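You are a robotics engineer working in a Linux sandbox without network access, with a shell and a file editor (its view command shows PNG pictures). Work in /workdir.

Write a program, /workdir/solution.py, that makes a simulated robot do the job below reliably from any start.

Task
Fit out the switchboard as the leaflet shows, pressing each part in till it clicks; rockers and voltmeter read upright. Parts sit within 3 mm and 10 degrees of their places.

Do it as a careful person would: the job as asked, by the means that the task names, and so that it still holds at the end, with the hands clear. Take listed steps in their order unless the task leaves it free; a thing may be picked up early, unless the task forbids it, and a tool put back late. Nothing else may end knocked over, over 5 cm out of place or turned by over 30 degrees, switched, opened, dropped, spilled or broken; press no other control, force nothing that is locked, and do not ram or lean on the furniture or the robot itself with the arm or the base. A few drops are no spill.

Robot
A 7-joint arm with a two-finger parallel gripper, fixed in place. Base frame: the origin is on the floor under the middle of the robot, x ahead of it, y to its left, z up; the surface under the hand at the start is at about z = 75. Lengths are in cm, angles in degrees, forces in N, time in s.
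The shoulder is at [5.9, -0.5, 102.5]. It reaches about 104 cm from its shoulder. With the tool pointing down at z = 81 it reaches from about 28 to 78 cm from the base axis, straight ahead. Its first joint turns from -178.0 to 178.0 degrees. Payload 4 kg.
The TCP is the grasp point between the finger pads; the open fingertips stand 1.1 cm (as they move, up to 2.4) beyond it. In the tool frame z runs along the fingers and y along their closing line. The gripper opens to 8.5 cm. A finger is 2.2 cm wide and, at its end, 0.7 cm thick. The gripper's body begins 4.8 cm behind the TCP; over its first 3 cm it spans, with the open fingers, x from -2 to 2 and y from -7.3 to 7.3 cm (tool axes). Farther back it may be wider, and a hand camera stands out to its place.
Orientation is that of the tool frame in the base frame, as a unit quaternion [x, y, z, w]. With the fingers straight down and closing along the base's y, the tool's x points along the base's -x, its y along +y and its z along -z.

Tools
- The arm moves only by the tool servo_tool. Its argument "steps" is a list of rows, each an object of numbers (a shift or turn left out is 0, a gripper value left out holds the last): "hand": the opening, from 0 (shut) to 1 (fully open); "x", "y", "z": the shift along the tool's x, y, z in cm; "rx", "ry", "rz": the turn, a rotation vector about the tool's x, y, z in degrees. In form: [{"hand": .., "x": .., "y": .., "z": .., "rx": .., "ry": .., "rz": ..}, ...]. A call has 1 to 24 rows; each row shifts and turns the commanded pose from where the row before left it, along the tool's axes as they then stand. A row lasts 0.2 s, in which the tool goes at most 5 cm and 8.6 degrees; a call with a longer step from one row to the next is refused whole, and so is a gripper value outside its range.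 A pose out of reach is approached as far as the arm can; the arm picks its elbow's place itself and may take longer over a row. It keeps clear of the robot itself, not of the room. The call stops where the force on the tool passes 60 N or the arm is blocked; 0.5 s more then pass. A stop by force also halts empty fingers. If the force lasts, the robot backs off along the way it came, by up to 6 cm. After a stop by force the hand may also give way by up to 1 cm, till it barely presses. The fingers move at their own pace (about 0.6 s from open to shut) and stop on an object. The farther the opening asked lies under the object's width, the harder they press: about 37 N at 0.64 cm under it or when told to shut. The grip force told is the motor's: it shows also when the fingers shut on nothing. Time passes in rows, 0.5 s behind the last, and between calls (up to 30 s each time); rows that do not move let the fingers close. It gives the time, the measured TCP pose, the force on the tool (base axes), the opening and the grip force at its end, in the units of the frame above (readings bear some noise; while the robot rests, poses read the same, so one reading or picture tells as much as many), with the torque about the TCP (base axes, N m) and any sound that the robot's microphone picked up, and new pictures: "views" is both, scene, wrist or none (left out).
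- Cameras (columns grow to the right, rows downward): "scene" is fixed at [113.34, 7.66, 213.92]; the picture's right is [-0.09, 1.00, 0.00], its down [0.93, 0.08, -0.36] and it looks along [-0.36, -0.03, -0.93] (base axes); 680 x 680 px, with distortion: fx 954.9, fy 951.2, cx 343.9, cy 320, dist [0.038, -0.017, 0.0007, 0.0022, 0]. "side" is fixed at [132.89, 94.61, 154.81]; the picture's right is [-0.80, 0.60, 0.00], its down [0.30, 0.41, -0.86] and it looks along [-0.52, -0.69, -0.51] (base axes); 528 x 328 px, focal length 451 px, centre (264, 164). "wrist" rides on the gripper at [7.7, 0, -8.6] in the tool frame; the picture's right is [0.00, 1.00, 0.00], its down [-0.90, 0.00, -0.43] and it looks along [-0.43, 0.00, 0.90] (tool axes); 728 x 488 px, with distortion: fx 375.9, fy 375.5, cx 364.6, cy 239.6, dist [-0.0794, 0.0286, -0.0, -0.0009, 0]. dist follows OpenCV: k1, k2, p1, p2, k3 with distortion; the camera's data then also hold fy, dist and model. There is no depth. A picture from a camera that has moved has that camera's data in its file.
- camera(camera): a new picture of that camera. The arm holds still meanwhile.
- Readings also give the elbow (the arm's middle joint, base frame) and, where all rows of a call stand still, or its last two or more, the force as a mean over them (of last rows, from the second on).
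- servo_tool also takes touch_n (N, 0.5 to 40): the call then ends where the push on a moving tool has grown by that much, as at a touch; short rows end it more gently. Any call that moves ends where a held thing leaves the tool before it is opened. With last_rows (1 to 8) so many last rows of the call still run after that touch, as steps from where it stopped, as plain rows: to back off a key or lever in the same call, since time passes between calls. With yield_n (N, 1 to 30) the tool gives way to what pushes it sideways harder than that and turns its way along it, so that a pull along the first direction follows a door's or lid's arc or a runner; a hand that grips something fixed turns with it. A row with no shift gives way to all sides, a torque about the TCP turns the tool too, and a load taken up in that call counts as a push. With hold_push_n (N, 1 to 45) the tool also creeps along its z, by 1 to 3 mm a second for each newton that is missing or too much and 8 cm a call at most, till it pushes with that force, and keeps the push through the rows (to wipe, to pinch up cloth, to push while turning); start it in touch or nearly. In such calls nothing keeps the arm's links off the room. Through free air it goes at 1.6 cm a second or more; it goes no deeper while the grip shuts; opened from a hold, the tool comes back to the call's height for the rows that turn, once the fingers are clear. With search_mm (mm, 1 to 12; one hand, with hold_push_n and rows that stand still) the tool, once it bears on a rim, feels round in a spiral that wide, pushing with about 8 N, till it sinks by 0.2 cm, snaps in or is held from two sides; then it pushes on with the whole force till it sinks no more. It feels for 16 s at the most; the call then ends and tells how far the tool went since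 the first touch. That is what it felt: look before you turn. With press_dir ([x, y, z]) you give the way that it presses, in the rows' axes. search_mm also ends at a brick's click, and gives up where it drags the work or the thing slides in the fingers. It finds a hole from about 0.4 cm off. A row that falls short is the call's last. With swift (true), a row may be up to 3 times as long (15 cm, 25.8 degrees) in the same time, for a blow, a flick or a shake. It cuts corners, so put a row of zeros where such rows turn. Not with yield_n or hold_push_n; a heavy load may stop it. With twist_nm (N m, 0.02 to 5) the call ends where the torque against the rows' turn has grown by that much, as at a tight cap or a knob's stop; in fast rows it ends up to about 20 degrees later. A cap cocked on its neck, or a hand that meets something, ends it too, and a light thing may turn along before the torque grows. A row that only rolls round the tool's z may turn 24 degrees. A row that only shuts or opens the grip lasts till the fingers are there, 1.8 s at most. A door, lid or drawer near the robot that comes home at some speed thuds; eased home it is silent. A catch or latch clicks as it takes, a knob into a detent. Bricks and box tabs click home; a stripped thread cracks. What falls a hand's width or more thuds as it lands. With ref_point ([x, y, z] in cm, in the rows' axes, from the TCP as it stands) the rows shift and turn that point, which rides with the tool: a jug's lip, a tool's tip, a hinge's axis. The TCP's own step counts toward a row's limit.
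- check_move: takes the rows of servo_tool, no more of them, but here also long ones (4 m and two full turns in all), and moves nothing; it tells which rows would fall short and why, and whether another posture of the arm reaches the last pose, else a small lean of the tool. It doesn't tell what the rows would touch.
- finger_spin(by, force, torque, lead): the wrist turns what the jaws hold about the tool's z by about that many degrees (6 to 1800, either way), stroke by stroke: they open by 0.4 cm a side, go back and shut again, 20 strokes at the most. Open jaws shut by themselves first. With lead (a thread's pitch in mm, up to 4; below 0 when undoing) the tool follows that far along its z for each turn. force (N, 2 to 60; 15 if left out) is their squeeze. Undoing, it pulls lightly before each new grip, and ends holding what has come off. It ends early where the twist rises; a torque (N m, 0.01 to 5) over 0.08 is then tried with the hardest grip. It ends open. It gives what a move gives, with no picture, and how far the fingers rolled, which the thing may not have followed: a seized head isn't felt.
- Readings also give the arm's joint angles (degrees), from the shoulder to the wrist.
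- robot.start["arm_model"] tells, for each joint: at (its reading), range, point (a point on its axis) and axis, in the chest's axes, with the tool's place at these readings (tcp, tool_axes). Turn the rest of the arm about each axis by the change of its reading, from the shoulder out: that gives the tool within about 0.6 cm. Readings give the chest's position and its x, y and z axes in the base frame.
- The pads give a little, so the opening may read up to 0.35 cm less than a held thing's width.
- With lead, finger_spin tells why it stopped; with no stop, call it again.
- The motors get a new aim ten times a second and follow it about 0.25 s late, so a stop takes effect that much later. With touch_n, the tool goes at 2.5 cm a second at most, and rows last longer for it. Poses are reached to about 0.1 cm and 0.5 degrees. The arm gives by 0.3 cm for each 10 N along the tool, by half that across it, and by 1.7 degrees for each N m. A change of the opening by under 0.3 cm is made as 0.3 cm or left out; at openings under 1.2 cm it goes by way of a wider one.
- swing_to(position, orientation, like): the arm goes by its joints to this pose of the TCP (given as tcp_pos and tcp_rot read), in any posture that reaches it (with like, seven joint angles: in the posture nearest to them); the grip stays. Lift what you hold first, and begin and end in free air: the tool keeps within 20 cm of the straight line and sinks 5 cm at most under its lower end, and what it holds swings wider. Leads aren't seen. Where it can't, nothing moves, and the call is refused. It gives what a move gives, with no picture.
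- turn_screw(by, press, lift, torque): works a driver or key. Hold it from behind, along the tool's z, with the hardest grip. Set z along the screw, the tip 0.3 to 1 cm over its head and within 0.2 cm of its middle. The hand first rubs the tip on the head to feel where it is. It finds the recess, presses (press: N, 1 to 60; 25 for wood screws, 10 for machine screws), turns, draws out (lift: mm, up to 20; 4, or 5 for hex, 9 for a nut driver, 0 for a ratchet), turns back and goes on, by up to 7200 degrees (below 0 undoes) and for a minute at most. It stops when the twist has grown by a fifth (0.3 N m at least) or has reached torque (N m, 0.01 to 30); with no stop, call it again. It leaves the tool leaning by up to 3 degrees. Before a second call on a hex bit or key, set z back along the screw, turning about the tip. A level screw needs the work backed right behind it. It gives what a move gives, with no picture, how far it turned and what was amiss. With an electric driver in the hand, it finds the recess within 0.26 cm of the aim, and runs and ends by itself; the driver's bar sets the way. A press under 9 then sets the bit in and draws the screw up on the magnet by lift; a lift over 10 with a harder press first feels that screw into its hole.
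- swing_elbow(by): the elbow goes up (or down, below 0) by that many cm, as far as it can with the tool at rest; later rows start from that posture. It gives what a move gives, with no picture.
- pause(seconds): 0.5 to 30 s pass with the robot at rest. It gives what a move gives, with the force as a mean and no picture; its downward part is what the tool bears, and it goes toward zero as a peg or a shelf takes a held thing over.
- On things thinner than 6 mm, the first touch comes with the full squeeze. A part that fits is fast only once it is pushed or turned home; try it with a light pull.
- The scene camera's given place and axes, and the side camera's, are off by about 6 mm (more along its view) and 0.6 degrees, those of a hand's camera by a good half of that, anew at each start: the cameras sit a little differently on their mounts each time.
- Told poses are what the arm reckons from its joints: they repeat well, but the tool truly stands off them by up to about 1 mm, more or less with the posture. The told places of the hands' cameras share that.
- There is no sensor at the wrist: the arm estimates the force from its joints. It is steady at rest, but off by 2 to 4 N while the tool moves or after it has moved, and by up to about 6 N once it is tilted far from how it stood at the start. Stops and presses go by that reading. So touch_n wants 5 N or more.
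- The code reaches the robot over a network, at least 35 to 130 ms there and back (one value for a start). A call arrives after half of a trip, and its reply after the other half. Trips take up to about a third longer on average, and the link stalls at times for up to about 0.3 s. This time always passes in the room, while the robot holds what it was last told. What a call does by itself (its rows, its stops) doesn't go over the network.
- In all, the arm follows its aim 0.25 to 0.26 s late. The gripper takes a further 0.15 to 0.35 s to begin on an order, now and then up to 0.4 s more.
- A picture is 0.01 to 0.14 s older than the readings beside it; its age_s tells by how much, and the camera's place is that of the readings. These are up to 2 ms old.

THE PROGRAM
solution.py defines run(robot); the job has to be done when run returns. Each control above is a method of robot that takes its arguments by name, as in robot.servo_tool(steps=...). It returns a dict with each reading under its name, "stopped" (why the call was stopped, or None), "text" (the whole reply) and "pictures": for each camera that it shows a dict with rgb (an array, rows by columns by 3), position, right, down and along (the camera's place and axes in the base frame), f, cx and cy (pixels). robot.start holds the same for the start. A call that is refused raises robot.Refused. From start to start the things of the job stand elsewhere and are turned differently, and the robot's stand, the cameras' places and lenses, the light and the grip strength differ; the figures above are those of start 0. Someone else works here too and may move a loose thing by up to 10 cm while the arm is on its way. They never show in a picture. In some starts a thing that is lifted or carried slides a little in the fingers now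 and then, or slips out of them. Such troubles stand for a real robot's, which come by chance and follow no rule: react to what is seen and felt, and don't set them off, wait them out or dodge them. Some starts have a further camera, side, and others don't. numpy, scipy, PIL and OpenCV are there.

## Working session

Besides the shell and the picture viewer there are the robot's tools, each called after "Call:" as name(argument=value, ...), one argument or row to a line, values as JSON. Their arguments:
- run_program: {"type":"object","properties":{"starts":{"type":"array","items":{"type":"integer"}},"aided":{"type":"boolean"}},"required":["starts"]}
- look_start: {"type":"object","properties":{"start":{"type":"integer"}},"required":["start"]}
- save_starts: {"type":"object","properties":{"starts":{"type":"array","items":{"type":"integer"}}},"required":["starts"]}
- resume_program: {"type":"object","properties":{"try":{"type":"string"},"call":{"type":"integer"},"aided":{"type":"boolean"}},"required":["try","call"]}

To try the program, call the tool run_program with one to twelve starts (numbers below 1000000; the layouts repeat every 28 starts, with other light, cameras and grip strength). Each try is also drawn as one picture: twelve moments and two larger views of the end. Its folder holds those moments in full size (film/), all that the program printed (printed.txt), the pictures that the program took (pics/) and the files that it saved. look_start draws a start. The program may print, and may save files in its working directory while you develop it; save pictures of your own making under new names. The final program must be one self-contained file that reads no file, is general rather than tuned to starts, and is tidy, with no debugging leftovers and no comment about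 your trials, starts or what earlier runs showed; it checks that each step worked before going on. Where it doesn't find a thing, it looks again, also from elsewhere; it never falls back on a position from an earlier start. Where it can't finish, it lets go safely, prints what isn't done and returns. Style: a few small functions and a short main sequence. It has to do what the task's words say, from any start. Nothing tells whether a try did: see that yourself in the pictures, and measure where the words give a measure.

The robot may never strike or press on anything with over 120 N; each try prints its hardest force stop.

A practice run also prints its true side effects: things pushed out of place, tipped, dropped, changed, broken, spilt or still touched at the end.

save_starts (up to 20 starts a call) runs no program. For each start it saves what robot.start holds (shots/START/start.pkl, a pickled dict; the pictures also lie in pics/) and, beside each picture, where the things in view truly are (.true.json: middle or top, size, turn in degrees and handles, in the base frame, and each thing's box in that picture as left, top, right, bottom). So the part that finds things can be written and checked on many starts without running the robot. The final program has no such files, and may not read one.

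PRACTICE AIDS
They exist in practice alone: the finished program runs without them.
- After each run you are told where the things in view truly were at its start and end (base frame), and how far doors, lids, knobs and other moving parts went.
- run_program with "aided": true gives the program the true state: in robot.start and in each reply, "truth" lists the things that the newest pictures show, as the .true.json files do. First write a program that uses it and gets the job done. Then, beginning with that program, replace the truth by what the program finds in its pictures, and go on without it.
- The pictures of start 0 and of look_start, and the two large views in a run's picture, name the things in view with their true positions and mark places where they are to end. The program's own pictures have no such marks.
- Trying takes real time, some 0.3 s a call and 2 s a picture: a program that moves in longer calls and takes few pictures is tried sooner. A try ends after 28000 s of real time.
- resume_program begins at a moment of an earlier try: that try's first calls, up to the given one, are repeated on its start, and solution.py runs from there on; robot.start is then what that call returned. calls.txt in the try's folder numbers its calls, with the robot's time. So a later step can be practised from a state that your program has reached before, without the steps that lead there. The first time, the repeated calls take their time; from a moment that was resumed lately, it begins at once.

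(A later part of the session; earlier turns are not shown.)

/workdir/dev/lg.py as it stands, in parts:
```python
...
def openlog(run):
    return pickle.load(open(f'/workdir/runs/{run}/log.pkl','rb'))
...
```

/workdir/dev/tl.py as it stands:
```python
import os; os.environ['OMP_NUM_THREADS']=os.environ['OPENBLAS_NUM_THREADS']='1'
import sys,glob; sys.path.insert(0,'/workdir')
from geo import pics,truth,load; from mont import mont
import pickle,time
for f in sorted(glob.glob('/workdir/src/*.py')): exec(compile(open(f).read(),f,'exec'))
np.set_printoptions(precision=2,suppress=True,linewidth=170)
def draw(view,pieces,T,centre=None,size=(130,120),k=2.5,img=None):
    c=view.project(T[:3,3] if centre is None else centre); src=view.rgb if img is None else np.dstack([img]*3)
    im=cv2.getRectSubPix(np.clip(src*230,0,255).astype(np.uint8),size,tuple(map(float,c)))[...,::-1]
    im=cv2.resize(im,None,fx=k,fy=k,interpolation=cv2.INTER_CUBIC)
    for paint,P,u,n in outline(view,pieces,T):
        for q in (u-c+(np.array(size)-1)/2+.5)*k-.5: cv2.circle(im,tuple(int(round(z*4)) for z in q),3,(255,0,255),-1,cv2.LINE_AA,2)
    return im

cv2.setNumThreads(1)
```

```bash
cd /workdir; cat src/e_body.py src/h_arm.py src/i_job.py; cat dev/tail.py; cat mk.sh
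```

```text
# ---------------------------------------------------------------- the robot's body

SHOULDER = np.array([6.0, 0.0, 102.5])
UPPER_ARM, FOREARM, HAND, LONGEST = 42.08, 31.43, 30.95, 72.3
HAND_CAMERA = pose([7.7, 0, -8.6], turn(Y, -25.5))    # in the tool frame, looking along its z
FLIP = np.diag([-1.0, -1, 1])
LIMB_SKIN = disc(11, 0, 8, 16, 24, 32)[::4]


def azimuth(point):
    return heading(point - SHOULDER)


def stretch(T):
    """The distance from shoulder to wrist."""
    return norm(T[..., :3, 3] - HAND * T[..., :3, 2] - SHOULDER, axis=-1)


def joint_angles(tools):
    """The joint angles, elbow up, for a stack of the tool's poses."""
    wrist, length = tools[:, :3, 3] - HAND * tools[:, :3, 2] - SHOULDER, stretch(tools)
    elbow = np.arccos(np.clip((length ** 2 - UPPER_ARM ** 2 - FOREARM ** 2) / (2 * UPPER_ARM * FOREARM), -1, 1))
    lift = np.arccos(wrist[:, 2] / length) - np.arctan2(FOREARM * np.sin(elbow), UPPER_ARM + FOREARM * np.cos(elbow))
    bearing = np.arctan2(wrist[:, 1], wrist[:, 0])
    forearm = Rotation.from_euler("ZY", np.c_[bearing, lift + elbow]).as_matrix()
    M = forearm.transpose(0, 2, 1) @ tools[:, :3, :3] @ FLIP
    return np.degrees(np.c_[bearing, lift, 0 * lift, elbow, -np.arctan2(M[:, 1, 2], M[:, 0, 2]),
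                            np.arccos(np.clip(M[:, 2, 2], -1, 1)), -np.arctan2(M[:, 2, 1], -M[:, 2, 0])])


def within_reach(tools, slack=0):
    wrist_free = (abs(joint_angles(tools)[:, 4:] - [0, 65, 0]) < np.array([130, 46, 164]) + slack).all(1)
    return wrist_free & (24 < stretch(tools)) & (stretch(tools) < LONGEST)


def joints(tool, slack=0):
    """The joint angles for a pose of the tool; None if it is beyond the arm."""
    return joint_angles(tool[None])[0] if within_reach(tool[None], slack)[0] else None


def limbs(q):
    """The frames of the upper arm and the forearm, each with its z along the limb."""
    upper = pose(SHOULDER, turn(Z, q[0]) @ turn(Y, q[1]))
    return upper, upper @ pose(UPPER_ARM * Z, turn(Y, q[3]))


def tool_pose(q):
    return limbs(q)[1] @ pose(FOREARM * Z, turn(Z, -q[4]) @ turn(Y, q[5]) @ turn(Z, -q[6]) @ FLIP) @ pose(HAND * Z)


def pointing_down(yaw, tilt):
    """The tool's axes with its camera toward `yaw` and raised by `tilt`."""
    return turn(Z, yaw) @ turn(Y, -tilt) @ np.diag([1.0, -1, -1])


def fingertip(gap):
    """How far the fingers end beyond the TCP."""
    return math.sqrt(5.75 ** 2 - (gap / 2 - 0.57) ** 2) - 3.3


def finger_links(gap):
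    """Each link of the two fingers: its half width along the tool's x, and its outline in y and z."""
    y, z = gap / 2, fingertip(gap)
    crank = math.radians(39 - 5.4 * gap)
    knuckle = (3.76 + 3.17 * math.cos(crank), -8.35 + 3.17 * math.sin(crank))
    links = [(1.1, [(y, z), (y + 0.7, z), (y + 0.7, z - 3.75), (y, z - 3.75)]),
             (0.7, [(y + 0.7, z - 0.6), (y + 1.2, z - 1), (y + 1.5, z - 3.2), (y + 0.7, z - 3.2)]),
             (1.35, [(y + 0.7, z - 3), (y + 1.6, z - 3.1), (y + 3.1, z - 4.8), (y + 3, z - 5.6), (y + 0.2, z - 5), (y + 0.2, z - 3.8)]),
             (1.95, [(y + 0.2, z - 4), (y + 1.3, z - 4), (2, -8), (0.7, -7.6)]),
             (0.9, [(y + 3.15, z - 5), knuckle, (3, -9), (y + 1.5, z - 5)])]
    return [(half, np.array(line) * [side, 1]) for half, line in links for side in (-1, 1)]


@lru_cache(maxsize=None)
def hand_points(gap):
    """Points on the fingers, palm, wrist and camera, in the tool frame."""
    points = [disc(7.6, -7.8, -10, -12, -14)[::3], disc(9.6, -16, -20, -25, -30, -36)[::3],
              apply(HAND_CAMERA, face((-2.4, -2.4, -3), (2.4, 2.4, 0))[::6])]
    for half, line in finger_links(gap):
        spacing = 0.45 if line[:, 1].max() > -1.5 else 1.4
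        for a, b in zip(line, np.roll(line, -1, 0)):
            edge = np.linspace(a, b, math.ceil(norm(b - a) / spacing), endpoint=False)
            points += [np.c_[np.full(len(edge), x), edge] for x in (-half, 0, half)]
    return np.vstack(points)


def arm_points(q):
    upper, fore = limbs(q)
    return np.vstack([apply(upper, LIMB_SKIN + 8 * Z), apply(fore, LIMB_SKIN)])


# ---------------------------------------------------------------- moving and looking

class Setback(Exception):
    """A step did not work out."""


def stops_along(start, path, step):
    """Poses along a path, evenly spaced and no farther apart than one row may go."""
    poses, lengths = [start, *path], [0]
    for a, b in zip(poses, poses[1:]):
        way = inv(a) @ b
        lengths.append(lengths[-1] + max(norm(way[:3, 3]) / step, norm(rotation_vector(way[:3, :3])) / 7.5, 1e-6))
    for length in np.linspace(0, lengths[-1], 1 + math.ceil(lengths[-1]))[1:]:
        k = min(np.searchsorted(lengths, length), len(path))
        way, share = inv(poses[k - 1]) @ poses[k], (length - lengths[k - 1]) / (lengths[k] - lengths[k - 1])
        yield poses[k - 1] @ pose(share * way[:3, 3], turn(rotation_vector(way[:3, :3]), share))


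def row(a, b):
    way = inv(a) @ b
    return dict(zip(("x", "y", "z", "rx", "ry", "rz"), map(float, [*way[:3, 3], *rotation_vector(way[:3, :3])])))


class Arm:
    """The robot, its latest readings and how its two cameras truly sit."""

    def __init__(self, robot):
        self.robot, self.reply = robot, robot.start
        self.mounts = {"wrist": np.eye(4), "scene": np.eye(4)}
        self.hold, self.load = None, []    # the tool's pose on the held part, and that part's corners in the tool frame
        self.clicked = False

    @property
    def tool(self):
        return pose(self.reply["tcp_pos"], Rotation.from_quat(self.reply["tcp_rot"]).as_matrix())

    @property
    def gap(self):
        return float(np.clip(self.reply["finger_gap"], 0, 8.5))

    def servo(self, steps, **options):
        self.reply = self.robot.servo_tool(steps=steps, **options)
        for sound in re.findall(r"\b(snap|pop)\b", self.reply["text"]):
            self.clicked = sound == "snap"

    def grip(self, gap):
        self.servo([{"hand": float(np.clip(gap / 8.5, 0, 1))}])

    def follow(self, path, step=4.2, rest=0, **options):
        """Go through the poses with the elbow up, and rest for some rows; False if the arm was stopped."""
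        stops = [self.tool, *stops_along(self.tool, path, step)]
        rows = [row(a, b) for a, b in zip(stops, stops[1:])]
        for first in range(0, len(rows), 12):
            self.servo(rows[first:first + 12] + [{}] * rest * (first + 12 >= len(rows)), **options)
            if self.reply["stopped"]:
                return False
            if not options and self.reply["elbow"][2] < limbs(joint_angles(self.tool[None])[0])[1][2, 3] - 2:
                self.reply = self.robot.swing_elbow(by=30)
        return True

    def unwind(self, q):
        """From whatever posture it starts in, bring the arm to these joint angles."""
        self.follow([lifted(self.tool, 113)])
        start, roll = joint_angles(self.tool[None])[0], self.reply["joint angles"][6]
        start[6] = roll + wrap(start[6] - roll)
        self.follow([tool_pose(between) for between in np.linspace(start, q, 40)])
        with suppress(self.robot.Refused):
            self.reply = self.robot.swing_to(position=self.reply["tcp_pos"], orientation=self.reply["tcp_rot"], like=q.tolist())

    def go(self, bench, end, held=None):
        """Travel to a pose, well above the parts and round the leaflet."""
        path = route(bench.room(held, floor=PANEL + 0.5), self.tool, end, self.gap, self.load)
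        if path is None:
            raise Setback("no free way")
        if not self.follow(path, rest=2):
            raise Setback(f"stopped on the way: {self.reply['stopped']}")

    def feel_to(self, above, end):
        """Line up above a pose and go gently to it, or till something bears; returns how far short the tool is."""
        path = [above, end]
        for _ in range(4):
            before = self.tool
            arrived = self.follow(path, step=0.5, touch_n=7)
            short, path = norm(self.tool[:3, 3] - end[:3, 3]), [end]
            if arrived or short < 0.3 or norm(self.tool[:3, 3] - before[:3, 3]) < 0.3:
                break
        return short

    def press(self, force, **search):
        """Bear straight down with a force; a search circles by some millimetres while it is on a rim."""
        self.servo([{}] * 5, hold_push_n=force, press_dir=(self.tool[:3, :3].T @ -Z).tolist(), **search)

    def view(self, camera="wrist"):
        view = View(self.robot.camera(camera=camera)["pictures"][camera], self.mounts[camera])
        hide_robot(view, camera, self.tool, self.gap, np.array(self.reply["elbow"]))
        return view


def hide_robot(view, camera, tool, gap, elbow):
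    """Mark the parts of a picture that the robot itself fills."""
    if camera == "wrist":
        view.free[round(0.9 * len(view.free)):] = 0
        for half, line in finger_links(gap):
            view.cover(view.free, apply(tool, [(x, y, z) for x in (-half, half) for y, z in line]), 0, 4)
        return
    cube, wrist = slab(11, 11, -5.5, 5.5), tool[:3, 3] - HAND * tool[:3, 2]
    view.cover(view.free, apply(tool, hand_points(8.5)), 0, 12)
    for a, b in ((SHOULDER, elbow), (elbow, wrist)):
        view.cover(view.free, np.vstack([a + cube, b + cube]), 0, 12)


# ---------------------------------------------------------------- the job

def across(point):
    """The level direction at right angles to the arm's reach toward a point."""
    return turn(Z, azimuth(point)) @ Y


def look(arm, bench, targets, distance, yaws=(0, 0, 0, 0), held=None):
    """Hand-camera pictures from above each of the targets that the arm can get over."""
    views = []
    if held is None and arm.gap < 8:
        arm.grip(8.5)
    for target, yaw in zip(targets, yaws):
        tool = viewpoint(bench.room(held), target, distance, yaw)
        if tool is not None:
            arm.go(bench, tool, held)
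            views.append(arm.view())
            for corners in arm.load:
                views[-1].cover(views[-1].free, apply(arm.tool, corners), 0, 10)
    return views


def look_over(arm, bench, centre, distance, held=None, yaw=0):
    """Two pictures of a spot from either side of it, the nearer side first."""
    sides = [centre + side * (3 + 0.13 * distance) * turn(Z, yaw) @ across(centre) for side in (-1, 1)]
    return look(arm, bench, sorted(sides, key=lambda p: norm(p - arm.tool[:3, 3])), distance, (yaw, yaw), held)


def parking(bearing):
    """Joint angles that put the hand high up and near the base, out of the scene camera's way."""
    return np.array([bearing, 0, 0, 72, 0, 105, 0], float)


def survey_bench(arm, bench):
    """Find the case and the leaflet in the scene picture, from a parked arm."""
    bearing = azimuth(arm.tool[:3, 3])
    for aside in (0, 35, -35):
        arm.unwind(parking(bearing + aside))
        scene = arm.view("scene")
        case = find_case(scene)
        leaflet = find_leaflet(scene, case.pose) if case.score > 0.45 else Fit(0, None)
        if leaflet.score > 0.45:
            bench.case, bench.leaflet = case.pose, leaflet.pose
            return scene
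    raise Setback("the case or the leaflet was not found")


def measure_bench(arm, bench, scene):
    """Measure the case and the hand camera's offset from four sides, and square the scene camera with them."""
    centre = bench.case[:3, 3] - 3 * turn(Z, azimuth(bench.case[:3, 3])) @ X
    views = look(arm, bench, [centre + side * across(centre) for side in (0, -7, 7, 0)], 25, (50, 0, 0, -50))
    rough = best_fit(views, CASE, [shifted(bench.case, offset) for offset in face((-1.5, -1.5, 0), (1.5, 1.5, 0))[::6]],
                     ON_TABLE, (24, 16, 10, 6, 3))
    case, arm.mounts["wrist"] = calibrate(views, rough.pose)
    if support(views, CASE, case) < 0.5:
        raise Setback("the case could not be measured")
    correction = case @ inv(bench.case)
    bench.case, bench.leaflet, scene.camera = case, correction @ bench.leaflet, correction @ scene.camera
    arm.mounts["scene"] = inv(scene.told) @ scene.camera
    bench.boards = list(find_boards(scene, case))
    bench.holder, bench.spots = find_holder(scene, bench.boards), find_spots(scene, bench)


def sweep(arm, bench, centre, wanted=None):
    """Take stock of what lies within 20 cm of a spot."""
    centre = np.array([*centre[:2], BOARD_TOP + 1.5])
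    views = look_over(arm, bench, centre, 32)
    seen = update_parts(bench, views, centre, 44, wanted)
    return seen if wanted is None or wanted in seen else update_parts(bench, views, centre, 44, wanted, on_case=True)


def look_closely(arm, bench, part):
    """Pictures that fix the part's pose, taken over where it is thought to be; None if it is not there."""
    for _ in range(3):
        centre = part.centre
        if part.kind == "cover":
            views = look(arm, bench, apply(part.where, [(-9, 0, 0), (0, -4, 3), (0, 4, 3), (9, 0, 0)]), 23)
        else:
            views = look_over(arm, bench, centre, 19.5, yaw=(0, 50, -50)[part.setbacks % 3])
        if part not in update_parts(bench, views, centre, 22, part, on_case=centre[2] > PANEL - 0.5):
            return None
        if norm(part.centre - centre) < 3:
            read_way_up(views, part)
            return views
    return None


def leads(arm, bench, part):
    """Spots at which to search for a part: where it was, what the scene camera suggests, then all over the table."""
    last, spots = bench.case[:3, 3], bench.spots[:, :3]
    if part.where is not None:
        last, part.where = part.centre, None
        yield last
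    arm.go(bench, tool_pose(parking(azimuth(bench.case[:3, 3]))))
    scene = arm.view("scene")
    fits = [fit for on_case, size in ((False, 120), (True, 32))
            for fit in sightings(bench, [scene], part, bench.case[:3, 3], size, on_case)]
    for spot in [fit.pose[:3, 3] for fit in sorted(fits, key=lambda fit: -fit.score)[:3]]:
        if norm(spots - spot, axis=1).min() < 17 and all(norm(other.centre - spot) > 2.5 for other in bench.others(part)):
            yield spot
    while len(spots):
        spot = spots[norm(spots - last, axis=1).argmin()]
        spots = spots[norm(spots - spot, axis=1) > 22]
        yield spot


def locate(arm, bench, part):
    """Fresh close pictures of the part, wherever it has got to."""
    views = part.where is not None and look_closely(arm, bench, part)
    for spot in () if views else leads(arm, bench, part):
        views = part in sweep(arm, bench, spot, part) and look_closely(arm, bench, part)
        if views:
            break
        part.where = None
    if not views:
        raise Setback("it was not found")
    return views


def pick(arm, bench, part, move, views):
    """Take the part as planned, after a last look from just above it, and lift it."""
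    arm.grip(move.opening)
    arm.go(bench, raised(part.where @ move.hold, HOVER), held=part)
    last = arm.view()
    note("hover", bench=bench, part=part, views=views + [last], move=move)
    if support([last], part.head if bench.in_hole(part, part.where) else part.pieces, part.where, 8) < 0.2:
        raise Setback("it has moved")
    part.where = settle(bench, views + [last], part, part.where, (4, 3, 2)).pose
    note("refit", bench=bench, part=part, views=views + [last], move=move)
    if part.kind == "breaker" and part.slot is None and part.where[2, 2] > 0.99 and bench.in_holder(part.centre):
        part.slot = part.where
    tool = part.where @ move.hold
    if arm.feel_to(raised(tool, HOVER - 0.5), tool) > 0.4:
        raise Setback("the fingers met something")
    arm.grip(0)
    if abs(arm.gap - move.width) > 0.6:
        raise Setback(f"the grip is {arm.gap:.1f} cm wide")
    arm.hold, arm.load, arm.clicked = move.hold, [apply(inv(move.hold), part.corners)], False
    arm.follow([shifted(arm.tool, HOVER * Z)], step=1.5)
    check_grip(arm, bench, part, move)


def check_grip(arm, bench, part, move):
    """If the part has slipped out, it is next looked for under the hand."""
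    if arm.reply["stopped"]:
        arm.grip(0)
    if arm.gap < max(move.width - 0.8, 0.25):
        held = arm.tool @ inv(arm.hold)
        arm.load, part.where = [], shifted(held, bench.landings(part, held)[-1] * Z)
        raise Setback("it slipped out")


def carry(arm, bench, part, move, goal):
    """Bring the part over a goal, and return a picture from there."""
    try:
        arm.go(bench, shifted(goal @ arm.hold, HOVER * Z), held=part)
    finally:
        check_grip(arm, bench, part, move)
    view = arm.view()
    note("carried", bench=bench, part=part, views=[view], move=move, hold=arm.hold)
    view.cover(view.free, apply(arm.tool, arm.load[0]), 0, 10)
    return view


def let_go(arm, part, opening, where):
    arm.grip(opening)
    arm.load, part.where, part.seated = [], where, arm.clicked
    arm.follow([raised(arm.tool, HOVER)], step=1.5)


def feel_into(arm, home, search):
    """Lower the held part into a hole, circling if it bears on the rim; returns how far short the tool is."""
    arm.feel_to(shifted(home, (HOVER - 0.5) * Z), shifted(home, 0.3 * Z))
    arm.press(9)
    if arm.tool[2, 3] > home[2, 3] + 0.55 and not arm.clicked:
        arm.press(10, search_mm=search)
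    return arm.tool[2, 3] - home[2, 3]


def set_down(arm, bench, part, move, goal):
    carry(arm, bench, part, move, goal)
    tool = goal @ arm.hold
    if bench.in_hole(part, goal):
        down = feel_into(arm, tool, 4) < 0.7
        arm.press(3)
    else:
        down = arm.feel_to(shifted(tool, (HOVER - 0.5) * Z), shifted(tool, -0.1 * Z)) < 1.2
    check_grip(arm, bench, part, move)
    if not down:
        bench.spots = bench.spots[norm(bench.spots[:, :3] - goal[:3, 3], axis=1) > 10]
        raise Setback("it could not be set down there")
    let_go(arm, part, move.width + (0.8 if bench.in_hole(part, goal) else 1.2), goal)


def follow_case(arm, bench, part, view):
    """Whether the case is still where it was; if not, it is found again from higher up."""
    shape = bench.case_shape()
    if support([view], shape, bench.case, 8) > 0.3:
        return True
    views = look_over(arm, bench, bench.case[:3, 3], 34, part)
    fit = best_fit(views, shape, [find_case(view, shape).pose for view in views], ON_TABLE)
    if fit.score < 0.35:
        raise Setback("the case was not found again")
    bench.move_case(fit.pose)
    return False


def press_in(arm, bench, part, move):
    """Feel the part into its seat and push till it clicks and stays."""
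    seat = inv(bench.case) @ move.goal
    if not follow_case(arm, bench, part, carry(arm, bench, part, move, move.goal)):
        carry(arm, bench, part, move, bench.case @ seat)
    home = bench.case @ seat @ arm.hold
    for force, search in ((26, 3), (33, 5)):
        if feel_into(arm, home, search) < 1.2:
            arm.press(force)
        arm.press(4)
        if arm.clicked:
            return let_go(arm, part, move.width + 0.8, bench.case @ seat)
        arm.grip(0)
        check_grip(arm, bench, part, move)
        arm.follow([shifted(arm.tool, (home[2, 3] + HOVER - arm.tool[2, 3]) * Z)], step=0.5, rest=2)
    raise Setback("it did not click")


def recover(arm, bench, part, move):
    """After a setback, end with empty fingers in free air; what is held is put down safely, at worst where it was."""
    if arm.load:
        arm.follow([lifted(arm.tool, PANEL + 7)], step=1.5)
        ups = sorted([Z] + part.lying, key=lambda up: up @ arm.hold[:3, 2])[:2]
        places = (goal for up in ups * 2 for _, goal in itertools.islice(
            resting_places(bench, bench.room(part), part, arm.tool, arm.hold, move.width, up), 1))
        for goal in itertools.chain([part.where] if part.kind == "breaker" else [], places, [part.where]):
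            with suppress(Setback):
                return set_down(arm, bench, part, move, goal)
            if not arm.load:
                break
    arm.grip(max(arm.gap + 1, move.opening if move else 0))
    arm.load = []
    arm.follow([lifted(arm.tool, PANEL + 7)], step=1.5)


def install(arm, bench, part):
    """Find the part, take it and move it on, as often as it takes to get it seated."""
    for _ in range(12):
        move = None
        try:
            views = locate(arm, bench, part)
            move = plan(bench, part)
            if not move:
                raise Setback("there is no way to take it")
            pick(arm, bench, part, move, views)
            if move.final:
                press_in(arm, bench, part, move)
            else:
                set_down(arm, bench, part, move, move.goal)
        except Setback as setback:
            print(f"{part.name}: {setback}")
            part.setbacks += 1
            recover(arm, bench, part, move)
        if part.seated or part.setbacks > 6:
            break
    return part.seated


def run(robot):
    arm, bench = Arm(robot), Bench(leaflet_parts())
    try:
        measure_bench(arm, bench, survey_bench(arm, bench))
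        for board, _ in bench.boards:
            sweep(arm, bench, board[:3, 3])
        for part in bench.parts:
            if not install(arm, bench, part):
                break
        arm.follow([lifted(arm.tool, PANEL + 16)])
    except Setback as setback:
        print(setback)
    left = [part.name for part in bench.parts if not part.seated]
    print("Not fitted: " + ", ".join(left) if left else "All parts are fitted.")


# ================================================================ development only
import copy, pickle, time, traceback, re
np.set_printoptions(precision=2, suppress=True, linewidth=170)
LOG, PICS, TRACE, STATE = [], [], [], {"t": 0, "truth": []}
TN = {'voltmeter': 'round voltmeter', 'outlet': 'black power outlet', 'cap': 'red outlet cap', 'cover': 'clear breaker cover'}


def say(*a):
    TRACE.append(f"{STATE['t']:6.1f} " + " ".join(map(str, a)))


class Spy:
    def __init__(self, robot):
        self.robot, self.start, self.Refused, self.n = robot, robot.start, robot.Refused, 0

    def __getattr__(self, name):
        def call(**k):
            try:
                r = getattr(self.robot, name)(**k)
            except self.Refused as e:
                say("REFUSED", name, e)
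                raise
            self.n += 1
            STATE["t"] = r.get("clock", STATE["t"])
            STATE["last"] = r
            heard = re.findall(r"heard: [^\n]*|the tool went[^\n]*", r["text"])
            opts = {a: b for a, b in k.items() if a not in ("steps", "press_dir", "position", "like", "orientation")}
            if name != "camera":
                say(f"   #{self.n} {name} n={len(k.get('steps', []))} {opts or ''} p={np.array(r['tcp_pos'])} F={np.array(r['contact_force']).round(1)} gap={r['finger_gap']} el={r['elbow'][2]:.0f} j3={r['joint angles'][2]:.0f} j7={r['joint angles'][6]:.0f}",
                    *heard, (r["stopped"] or "")[:110])
            return r
        return call


_view = Arm.view


def dev_view(self, camera="wrist"):
    v = _view(self, camera)
    r = STATE["last"]
    p = dict(r["pictures"][camera])
    p["rgb"] = cv2.imencode(".png", np.asarray(p["rgb"]))[1]
    p.update(tool=self.tool, gap=self.gap, truth=r.get("truth", []), mount=self.mounts[camera], kind=camera, elbow=self.reply["elbow"],
             t=STATE["t"], call=self.robot.n)
    v.index, v.truth, v.tool = len(PICS), p["truth"], self.tool
    PICS.append(p)
    return v


Arm.view = dev_view


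def off(part, T, views):
    ts = [t for v in views[::-1] for t in v.truth if t["name"] == TN.get(part.name, part.name)]
    if T is None or not ts:
        return "?"
    c = apply(T, part.middle)
    t = min(ts, key=lambda t: norm(c - t["centre"]))
    return f"{c - t['centre']} tilt {angle(T[:3, 2], Z):.0f}/{t['tilt']} yaw {heading(T[:3, 0]):.0f}/{t['yaw']:.0f}"


def snapshot(bench):
    return dict(case=bench.case, leaflet=bench.leaflet, holder=bench.holder, boards=bench.boards, spots=bench.spots,
                parts=[(p.where, p.readable, p.seated, p.slot) for p in bench.parts])


def note(tag, bench, part, views, **k):
    if "move" in k:
        k["move"] = tuple(k["move"])
    LOG.append(dict(tag=tag, bench=snapshot(bench), part=bench.parts.index(part) if part else None, views=[v.index for v in views], t=STATE["t"], **k))
    if tag == "hover":
        say("hover", len(LOG) - 1, f"sup {support(views[-1:], part.head if bench.in_holder(part.centre) else part.pieces, part.where, 8):.2f}", off(part, part.where, views))
    if tag == "refit":
        say("refit", len(LOG) - 1, off(part, part.where, views))
    if tag == "carried":
        T = views[0].tool @ inv(k["hold"])
        say("carried", len(LOG) - 1, f"sup {support(views, part.pieces, T, 8):.2f} case {support(views, bench.case_shape(), bench.case, 8):.2f}", off(part, T, views))


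_update, _plan, _run, _recover = update_parts, plan, run, recover


def update_parts(bench, views, centre, size, wanted=None, on_case=False):
    note("update", bench, wanted, views, centre=centre, size=size, on_case=on_case)
    t0 = time.process_time()
    seen = _update(bench, views, centre, size, wanted, on_case)
    say("update", len(LOG) - 1, wanted and wanted.name, f"size {size} cpu {time.process_time() - t0:.1f}", "seen" if wanted in seen else "NOT SEEN" if wanted else [p.name for p in seen],
        off(wanted, wanted.where, views) if wanted else "")
    return seen


def plan(bench, part):
    note("plan", bench, part, [])
    t0 = time.process_time()
    m = _plan(bench, part)
    if m:
        a, b = part.where @ m.hold, m.goal @ m.hold
        say("PLAN", len(LOG) - 1, part.name, f"{'seat' if m.final else 'mat'} {'XYZ'[abs(m.hold[:3, 1]).argmax()]} w{m.width:.1f}+{m.opening - m.width:.1f} tilt {tilt_of(a):.0f}>{tilt_of(b):.0f}",
            f"readable {part.readable} tip {apply(m.hold, [0, 0, fingertip(m.width)])} pick {a[:3, 3]} place {b[:3, 3]} cpu {time.process_time() - t0:.1f}")
    return m


def recover(arm, bench, part, *a):
    say("SETBACK", part.name, traceback.format_exc().strip().splitlines()[-1])
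    return _recover(arm, bench, part, *a)


def run(robot):
    try:
        _run(Spy(robot))
    except Exception:
        print(traceback.format_exc()[-900:])
    finally:
        print("t", STATE["t"], "pics", len(PICS))
        open("trace.txt", "w").write("\n".join(TRACE) + "\n")
        pickle.dump((LOG, PICS), open("log.pkl", "wb"))
#!/bin/sh
# dev build: sources + logging tail;  "final": sources only, without the note() hooks
cd /workdir
if [ "$1" = final ]; then cat src/*.py | grep -v '^ *note(' > solution.py; else cat src/*.py dev/tail.py $2 > solution.py; fi
python3 -m py_compile solution.py && wc -l solution.py
```

```bash
cd /workdir; cat dev/lg.py dev/show.py dev/mkresume.py dev/t9.py dev/t7.py dev/ed.py; ls; ls runs 2>/dev/null | tail -30; ls tries 2>/dev/null | tail -40
```

```text
exec(open('/workdir/dev/tl.py').read())
TN={'voltmeter':'round voltmeter','outlet':'black power outlet','cap':'red outlet cap','cover':'clear breaker cover'}
def openlog(run):
    return pickle.load(open(f'/workdir/runs/{run}/log.pkl','rb'))
def mkview(p):
    q=dict(p); q['rgb']=cv2.imdecode(p['rgb'],1); v=View(q,p['mount']); hide_robot(v,p['kind'],p['tool'],p['gap'],np.array(p['elbow'])); v.truth,v.tool,v.gap=p['truth'],p['tool'],p['gap']; return v
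def mkb(e):
    d=e['bench']; b=Bench(leaflet_parts(),d['case'],d['leaflet'],d['holder'],d['boards'],d['spots'])
    for p,(w,r,s,*x) in zip(b.parts,d["parts"]): p.where,p.readable,p.seated,p.slot=w,r,s,(x or [None])[0]
    return b
def true_of(part,T,views):
    ts=[t for v in views[::-1] for t in v.truth if t['name']==TN.get(part.name,part.name)]
    return min(ts,key=lambda t:norm(apply(T,part.middle)-t['centre'])) if ts else None
"""show.py OUT RUN:logindex[:view] ... crops round the part with its outline, plus a paint map"""
exec(open('/workdir/dev/lg.py').read())
def crop(im,c,r=90,s=2):
    x,y=int(c[0]),int(c[1]); im=cv2.copyMakeBorder(im,r+400,r+400,r+400,r+400,0); x=np.clip(x,-300,1000); y=np.clip(y,-300,800)
    return cv2.resize(im[y+400:y+400+2*r,x+400:x+400+2*r],None,fx=s,fy=s,interpolation=cv2.INTER_CUBIC)
cols=[]
for a in sys.argv[3:]:
    run,k,*w=a.split(':'); L,P=openlog(run); e=L[int(k)]; b=mkb(e); part=b.parts[e['part']]
    for i in ([e['views'][int(w[0])]] if w else e['views']):
        v=mkview(P[i]); ts=[t for t in v.truth if t['name']==TN.get(part.name,part.name)]
        c=v.project(ts[0]['centre'] if ts else part.centre); raw=cv2.imdecode(P[i]['rgb'],1)[...,::-1]
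        pm=np.dstack([(np.clip(v.paint(sys.argv[2]),0,1)*255).astype(np.uint8)]*3)
        if part.where is not None:
            for paint,pts,px,n in outline(v,part.pieces,part.where):
                for p in px.round().astype(int): cv2.circle(pm,tuple(map(int,p)),1,(0,0,255),-1)
        cols.append(np.vstack([crop(np.ascontiguousarray(raw),c,80),crop(pm,c,80)]))
cv2.imwrite(sys.argv[1],np.hstack(cols))
"""usage: mkresume.py RUN LOGINDEX  -> writes /tmp/x.py that restores the bench of that log entry, prints the call to resume at"""
exec(open('/workdir/dev/lg.py').read())
run,k=sys.argv[1],int(sys.argv[2]); L,P=openlog(run); e=L[k]; b=mkb(e)
for f in L[:k]:
    if f['tag']=='refit':
        p=mkb(f).parts[f['part']]
        if p.kind=='breaker' and b.parts[f['part']].slot is None: b.parts[f['part']].slot=p.where
mounts={p['kind']:p['mount'] for p in P}
data=dict(case=b.case,leaflet=b.leaflet,holder=b.holder,boards=b.boards,spots=b.spots,parts=[(p.where,p.readable,p.seated,p.slot) for p in b.parts],mounts=mounts)
open('/tmp/x.py','w').write(f'''
DATA = pickle.loads({pickle.dumps(data)!r})
def _run(robot):
    arm, bench = Arm(robot), Bench(leaflet_parts(), DATA["case"], DATA["leaflet"], DATA["holder"], DATA["boards"], DATA["spots"])
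    arm.mounts.update(DATA["mounts"])
    for p, (p.where, p.readable, p.seated, p.slot) in zip(bench.parts, DATA["parts"]): pass
    for part in [p for p in bench.parts if not p.seated][:{sys.argv[3] if len(sys.argv)>3 else 1}]:
        print(part.name, install(arm, bench, part))
    arm.follow([lifted(arm.tool, PANEL + 16)])
''')
v=[f for f in L[:k+1] if f['views']][-1]['views']; print('call',P[v[-1]]['call'],'t',P[v[-1]]['t'])
# replay the close looks of logged runs against the truth:  t9.py RUN... [kind]
exec(open('/workdir/dev/lg.py').read())
runs=[a for a in sys.argv[1:] if a[0].isdigit()]; kinds=[a for a in sys.argv[1:] if not a[0].isdigit()]
for run in runs:
    L,P=openlog(run)
    for k,e in enumerate(L):
        if e['tag']!='update' or e['size']!=22: continue
        b=mkb(e); part=b.parts[e['part']]
        if kinds and part.kind not in kinds: continue
        views=[mkview(P[i]) for i in e['views']]; t0=time.process_time()
        seen=update_parts(b,views,e['centre'],22,part,e['on_case'])
        if part not in seen: print(run,k,part.name,'NOT SEEN'); continue
        t=true_of(part,part.where,views)
        print(run[4:],k,f'{part.name:14}',part.centre-t['centre'] if t else None,f"tilt {angle(part.where[:3,2],Z):.0f}/{t and t['tilt']} z {part.centre[2]:.1f} sup {support(views,part.pieces,part.where):.2f} cpu {time.process_time()-t0:.1f}")
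exec(open('/workdir/dev/t3.py').read().split("if __name__=='__main__':\n  for s")[0])
def describe(m,part):
    a,b=part.where@m.hold,m.goal@m.hold
    ax='XYZ'[abs(m.hold[:3,1]).argmax()]
    return f"{'seat' if m.final else 'mat'}[{ax} w{m.width:.1f}+{m.opening-m.width:.1f} tilt {tilt_of(a):.0f}>{tilt_of(b):.0f} j7 {joints(a)[6]:.0f}>{joints(b)[6]:.0f} tip z{apply(m.hold,[0,0,fingertip(m.width)])[2]:.1f}]"
def simulate(b):
    for part in b.parts:
        out=[]; t0=time.process_time()
        for k in range(4):
            v=viewpoint(b.room(),part.centre,19.5)
            m=plan(b,part)
            if not m: out.append('NONE'); break
            out.append(describe(m,part)); rm=b.room(part,PANEL+.5)
            a=raised(part.where@m.hold,HOVER); e=shifted(m.goal@m.hold,HOVER*Z)
            if v is None: out.append('noview')
            elif route(rm,v,a,m.opening,[]) is None: out.append('noroute1')
            if route(rm,shifted(part.where@m.hold,HOVER*Z),e,m.width,[apply(inv(m.hold),part.corners)]) is None: out.append('noroute2')
            part.where=m.goal; part.readable=True
            if m.final: break
        part.where=b.seat(part); part.seated=True
        print('  ',part.name,*out,f'{time.process_time()-t0:.1f}s',flush=True)
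if __name__=='__main__':
  for s in map(int,sys.argv[1:]):
    P,m,sv,b=mkbench(s); print(s,b.case[:2,3],heading(b.case[:3,0]),len(b.spots))
    for p,(w,r) in zip(b.parts,pickle.load(open(f'/tmp/where{s}.pkl','rb'))): p.where,p.readable=w,r
    simulate(b)
def sub(f,a,b):
    f='/workdir/src/'+[x for x in __import__('os').listdir('/workdir/src') if x.startswith(f)][0]
    s=open(f).read(); assert s.count(a)==1,(f,a,s.count(a)); open(f,'w').write(s.replace(a,b))


def cut(f,a,b,new):
    f='/workdir/src/'+[x for x in __import__('os').listdir('/workdir/src') if x.startswith(f)][0]
    s=open(f).read(); i=s.index(a); j=s.index(b,i) if b else len(s); open(f,'w').write(s[:i]+new+s[j:])
__pycache__
dev
geo.py
mk.sh
mont.py
pics
runs
shots
solution.py
src
start0
v
013_start0
014_start14
014_start5
014_start6
015_start10
015_start11
015_start12
015_start13
015_start15
015_start17
015_start19
015_start20
015_start22
015_start24
015_start27
015_start9
016_start17
017_start24
018_start29
018_start30
018_start31
018_start32
018_start35
018_start36
018_start44
018_start46
018_start49
018_start51
018_start53
018_start54
```

```bash
cd /workdir; cat > dev/t12.py <<'E'
exec(open('/workdir/dev/lg.py').read())
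for run in sys.argv[1:]:
    L,P=openlog(run); out=[]
    for p in P:
        if p['kind']!='wrist': continue
        rgb=cv2.GaussianBlur(cv2.imdecode(p['rgb'],1).astype(np.float32),(0,0),0.7)
        r,g,b=rgb[::3,::3].reshape(-1,3).T
        mat=(g>1.12*r)&(b>1.05*r)&(b<1.25*g)&(r>35)
        seen=np.median([r[mat],g[mat],b[mat]],axis=1) if mat.mean()>0.002 else np.zeros(3)
        out.append([mat.mean(),*seen])
    out=np.array(out); ok=out[:,0]>0.02
    print(run,len(out),'nomat',(~ok).sum(),'share pct',np.percentile(out[:,0],[0,10,50,90]),'g',np.percentile(out[ok,2],[0,5,50,95,100]),'r/g',np.percentile(out[ok,1]/out[ok,2],[0,5,50,95,100]).round(3),'b/g',np.percentile(out[ok,3]/out[ok,2],[0,5,50,95,100]).round(3))
    if '51' in run: print(out[:22].round(3))
E
python3 dev/t12.py $(ls runs | grep -E '^01[458]')
```

```text
014_start14 104 nomat 0 share pct [0.1  0.2  0.35 0.48] g [132.33 143.64 158.85 176.49 185.46] r/g [0.84 0.84 0.85 0.87 0.87] b/g [0.98 0.99 0.99 0.99 1.  ]
014_start5 98 nomat 0 share pct [0.11 0.22 0.35 0.54] g [121.41 124.95 144.21 163.55 169.33] r/g [0.78 0.78 0.79 0.8  0.8 ] b/g [1.07 1.07 1.08 1.09 1.09]
014_start6 101 nomat 0 share pct [0.08 0.16 0.3  0.5 ] g [114.27 131.48 159.15 174.38 179.81] r/g [0.82 0.83 0.84 0.85 0.85] b/g [1.06 1.07 1.07 1.08 1.08]
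015_start10 92 nomat 0 share pct [0.08 0.15 0.31 0.5 ] g [ 84.97 103.12 119.72 140.76 145.05] r/g [0.76 0.76 0.76 0.77 0.8 ] b/g [1.02 1.07 1.08 1.09 1.09]
015_start11 86 nomat 0 share pct [0.06 0.14 0.33 0.47] g [ 81.75  87.91 106.68 118.53 127.29] r/g [0.84 0.84 0.84 0.85 0.86] b/g [0.96 0.96 0.96 0.97 0.97]
015_start12 92 nomat 0 share pct [0.07 0.17 0.34 0.49] g [ 95.16 100.12 115.05 128.52 132.94] r/g [0.75 0.76 0.77 0.78 0.79] b/g [1.06 1.07 1.09 1.09 1.09]
015_start13 78 nomat 0 share pct [0.07 0.14 0.32 0.51] g [ 87.95  97.39 122.82 142.45 148.51] r/g [0.76 0.79 0.8  0.81 0.83] b/g [0.97 1.07 1.08 1.09 1.09]
015_start15 91 nomat 0 share pct [0.13 0.24 0.35 0.49] g [113.07 120.54 142.17 161.19 168.94] r/g [0.76 0.77 0.78 0.79 0.8 ] b/g [0.98 1.03 1.04 1.05 1.05]
015_start17 112 nomat 0 share pct [0.07 0.18 0.34 0.48] g [102.25 129.68 147.94 171.34 173.02] r/g [0.78 0.81 0.82 0.83 0.84] b/g [1.02 1.06 1.07 1.07 1.08]
015_start19 95 nomat 0 share pct [0.08 0.2  0.35 0.47] g [ 91.51 103.41 120.11 133.08 149.21] r/g [0.81 0.81 0.81 0.82 0.83] b/g [1.01 1.02 1.03 1.03 1.03]
015_start20 94 nomat 0 share pct [0.06 0.15 0.32 0.45] g [118.49 131.6  151.16 170.74 181.35] r/g [0.81 0.82 0.83 0.84 0.84] b/g [1.03 1.04 1.04 1.05 1.05]
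015_start22 94 nomat 0 share pct [0.06 0.17 0.32 0.48] g [ 83.85  96.33 119.13 133.21 143.05] r/g [0.82 0.82 0.83 0.84 0.86] b/g [0.99 1.   1.01 1.02 1.02]
015_start24 99 nomat 0 share pct [0.06 0.16 0.32 0.49] g [ 99.41 111.86 131.41 142.98 149.67] r/g [0.83 0.83 0.84 0.85 0.85] b/g [1.02 1.02 1.03 1.03 1.04]
015_start27 96 nomat 0 share pct [0.05 0.14 0.3  0.47] g [ 82.34  85.76 102.21 121.17 125.86] r/g [0.81 0.81 0.82 0.84 0.85] b/g [0.99 0.99 1.   1.01 1.02]
015_start9 94 nomat 0 share pct [0.08 0.2  0.35 0.47] g [122.83 126.33 142.82 157.33 166.78] r/g [0.78 0.79 0.8  0.81 0.81] b/g [1.02 1.03 1.03 1.04 1.04]
018_start29 99 nomat 0 share pct [0.09 0.15 0.3  0.48] g [102.4  111.91 132.78 149.12 160.29] r/g [0.84 0.84 0.85 0.86 0.86] b/g [1.   1.   1.01 1.02 1.02]
018_start30 143 nomat 0 share pct [0.05 0.19 0.35 0.5 ] g [136.09 154.13 172.11 190.12 198.24] r/g [0.81 0.81 0.82 0.82 0.85] b/g [1.   1.01 1.01 1.01 1.01]
018_start31 86 nomat 0 share pct [0.1  0.19 0.35 0.47] g [ 93.3   97.28 113.99 136.73 141.69] r/g [0.71 0.71 0.72 0.73 0.74] b/g [1.03 1.06 1.08 1.09 1.09]
018_start32 86 nomat 0 share pct [0.06 0.18 0.34 0.47] g [ 99.1  114.9  136.26 152.35 157.04] r/g [0.74 0.76 0.77 0.77 0.79] b/g [1.   1.04 1.06 1.06 1.07]
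018_start35 82 nomat 0 share pct [0.05 0.11 0.34 0.5 ] g [ 98.27 113.43 128.72 147.63 156.02] r/g [0.72 0.76 0.77 0.78 0.81] b/g [0.9  1.03 1.03 1.04 1.04]
018_start36 87 nomat 0 share pct [0.15 0.2  0.34 0.48] g [108.87 117.17 141.11 162.58 175.78] r/g [0.8  0.8  0.82 0.83 0.84] b/g [1.04 1.05 1.06 1.08 1.08]
018_start44 90 nomat 0 share pct [0.13 0.24 0.35 0.48] g [123.67 130.93 146.75 164.6  171.75] r/g [0.78 0.78 0.79 0.8  0.8 ] b/g [1.05 1.05 1.05 1.06 1.06]
018_start46 166 nomat 0 share pct [0.22 0.34 0.47 0.54] g [108.8  116.35 128.25 139.61 152.26] r/g [0.77 0.78 0.78 0.78 0.79] b/g [1.07 1.07 1.08 1.08 1.09]
018_start49 102 nomat 0 share pct [0.1  0.17 0.34 0.52] g [112.75 122.9  142.52 159.8  170.8 ] r/g [0.8  0.82 0.83 0.84 0.85] b/g [1.   1.04 1.04 1.04 1.05]Traceback (most recent call last):
  File "/workdir/dev/t12.py", line 12, in <module>
    print(run,len(out),'nomat',(~ok).sum(),'share pct',np.percentile(out[:,0],[0,10,50,90]),'g',np.percentile(out[ok,2],[0,5,50,95,100]),'r/g',np.percentile(out[ok,1]/out[ok,2],[0,5,50,95,100]).round(3),'b/g',np.percentile(out[ok,3]/out[ok,2],[0,5,50,95,100]).round(3))
                                                                                                ~~~~~~~~~~~~~^^^^^^^^^^^^^^^^^^^^^^^^^^^
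    return _quantile_unchecked(
        a, q, axis, out, overwrite_input, method, keepdims, weights)
    return _ureduce(a,
                    func=_quantile_ureduce_func,
    ...<5 lines>...
                    overwrite_input=overwrite_input,
                    method=method)
    r = func(a, **kwargs)
    result = _quantile(arr,
                       quantiles=q,
    ...<2 lines>...
                       out=out,
                       weights=wgt)
    slices_having_nans = np.isnan(arr[-1, ...])
                                  ~~~^^^^^^^^^
IndexError: index -1 is out of bounds for axis 0 with size 0
```

```bash
cd /workdir; ls shots | sort -n | tr '\n' ' '; ls shots/0 shots/0/pics; cat dev/tl.py
```

```text
0 1 2 3 4 5 6 7 8 9 10 11 12 13 14 15 16 17 18 19 20 21 22 23 24 25 26 27 28 29 30 31 32 33 34 35 36 37 38 39 40 41 42 43 44 45 46 47 48 49 50 51 52 53 54 55 58 61 62 66 69 74 77 83 shots/0:
pics
start.pkl

shots/0/pics:
000_scene.json
000_scene.png
000_scene.true.json
000_side.json
000_side.png
000_side.true.json
000_wrist.json
000_wrist.png
000_wrist.true.json
import os; os.environ['OMP_NUM_THREADS']=os.environ['OPENBLAS_NUM_THREADS']='1'
import sys,glob; sys.path.insert(0,'/workdir')
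from geo import pics,truth,load; from mont import mont
import pickle,time
for f in sorted(glob.glob('/workdir/src/*.py')): exec(compile(open(f).read(),f,'exec'))
np.set_printoptions(precision=2,suppress=True,linewidth=170)
def draw(view,pieces,T,centre=None,size=(130,120),k=2.5,img=None):
    c=view.project(T[:3,3] if centre is None else centre); src=view.rgb if img is None else np.dstack([img]*3)
    im=cv2.getRectSubPix(np.clip(src*230,0,255).astype(np.uint8),size,tuple(map(float,c)))[...,::-1]
    im=cv2.resize(im,None,fx=k,fy=k,interpolation=cv2.INTER_CUBIC)
    for paint,P,u,n in outline(view,pieces,T):
        for q in (u-c+(np.array(size)-1)/2+.5)*k-.5: cv2.circle(im,tuple(int(round(z*4)) for z in q),3,(255,0,255),-1,cv2.LINE_AA,2)
    return im

cv2.setNumThreads(1)
```

Call:
save_starts(
  starts=[900,901,902,903,904,905,906,907,908,909,910,911,912,913,914,915,916,917,918,919],
)

```text
shots/900: start.pkl, pics/000_scene.true.json, pics/000_wrist.true.json, pics/000_side.true.json
shots/901: start.pkl, pics/000_scene.true.json, pics/000_wrist.true.json, pics/000_side.true.json
shots/902: start.pkl, pics/000_scene.true.json, pics/000_wrist.true.json, pics/000_side.true.json
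shots/903: start.pkl, pics/000_scene.true.json, pics/000_wrist.true.json, pics/000_side.true.json
shots/904: start.pkl, pics/000_scene.true.json, pics/000_wrist.true.json, pics/000_side.true.json
shots/905: start.pkl, pics/000_scene.true.json, pics/000_wrist.true.json, pics/000_side.true.json
shots/906: start.pkl, pics/000_scene.true.json, pics/000_wrist.true.json, pics/000_side.true.json
shots/907: start.pkl, pics/000_scene.true.json, pics/000_wrist.true.json, pics/000_side.true.json
shots/908: start.pkl, pics/000_scene.true.json, pics/000_wrist.true.json, pics/000_side.true.json
shots/909: start.pkl, pics/000_scene.true.json, pics/000_wrist.true.json, pics/000_side.true.json
shots/910: start.pkl, pics/000_scene.true.json, pics/000_wrist.true.json, pics/000_side.true.json
shots/911: start.pkl, pics/000_scene.true.json, pics/000_wrist.true.json, pics/000_side.true.json
shots/912: start.pkl, pics/000_scene.true.json, pics/000_wrist.true.json, pics/000_side.true.json
shots/913: start.pkl, pics/000_scene.true.json, pics/000_wrist.true.json, pics/000_side.true.json
shots/914: start.pkl, pics/000_scene.true.json, pics/000_wrist.true.json, pics/000_side.true.json
shots/915: start.pkl, pics/000_scene.true.json, pics/000_wrist.true.json, pics/000_side.true.json
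shots/916: start.pkl, pics/000_scene.true.json, pics/000_wrist.true.json, pics/000_side.true.json
shots/917: start.pkl, pics/000_scene.true.json, pics/000_wrist.true.json, pics/000_side.true.json
shots/918: start.pkl, pics/000_scene.true.json, pics/000_wrist.true.json, pics/000_side.true.json
shots/919: start.pkl, pics/000_scene.true.json, pics/000_wrist.true.json, pics/000_side.true.json
```

Call:
save_starts(
  starts=[920,921,922,923,924,925,926,927,928,929,930,931,932,933,934,935,936,937,938,939],
)

```text
shots/920: start.pkl, pics/000_scene.true.json, pics/000_wrist.true.json, pics/000_side.true.json
shots/921: start.pkl, pics/000_scene.true.json, pics/000_wrist.true.json, pics/000_side.true.json
shots/922: start.pkl, pics/000_scene.true.json, pics/000_wrist.true.json, pics/000_side.true.json
shots/923: start.pkl, pics/000_scene.true.json, pics/000_wrist.true.json, pics/000_side.true.json
shots/924: start.pkl, pics/000_scene.true.json, pics/000_wrist.true.json, pics/000_side.true.json
shots/925: start.pkl, pics/000_scene.true.json, pics/000_wrist.true.json, pics/000_side.true.json
shots/926: start.pkl, pics/000_scene.true.json, pics/000_wrist.true.json, pics/000_side.true.json
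shots/927: start.pkl, pics/000_scene.true.json, pics/000_wrist.true.json, pics/000_side.true.json
shots/928: start.pkl, pics/000_scene.true.json, pics/000_wrist.true.json, pics/000_side.true.json
shots/929: start.pkl, pics/000_scene.true.json, pics/000_wrist.true.json, pics/000_side.true.json
shots/930: start.pkl, pics/000_scene.true.json, pics/000_wrist.true.json, pics/000_side.true.json
shots/931: start.pkl, pics/000_scene.true.json, pics/000_wrist.true.json, pics/000_side.true.json
shots/932: start.pkl, pics/000_scene.true.json, pics/000_wrist.true.json, pics/000_side.true.json
shots/933: start.pkl, pics/000_scene.true.json, pics/000_wrist.true.json, pics/000_side.true.json
shots/934: start.pkl, pics/000_scene.true.json, pics/000_wrist.true.json, pics/000_side.true.json
shots/935: start.pkl, pics/000_scene.true.json, pics/000_wrist.true.json, pics/000_side.true.json
shots/936: start.pkl, pics/000_scene.true.json, pics/000_wrist.true.json, pics/000_side.true.json
shots/937: start.pkl, pics/000_scene.true.json, pics/000_wrist.true.json, pics/000_side.true.json
shots/938: start.pkl, pics/000_scene.true.json, pics/000_wrist.true.json, pics/000_side.true.json
shots/939: start.pkl, pics/000_scene.true.json, pics/000_wrist.true.json, pics/000_side.true.json
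```

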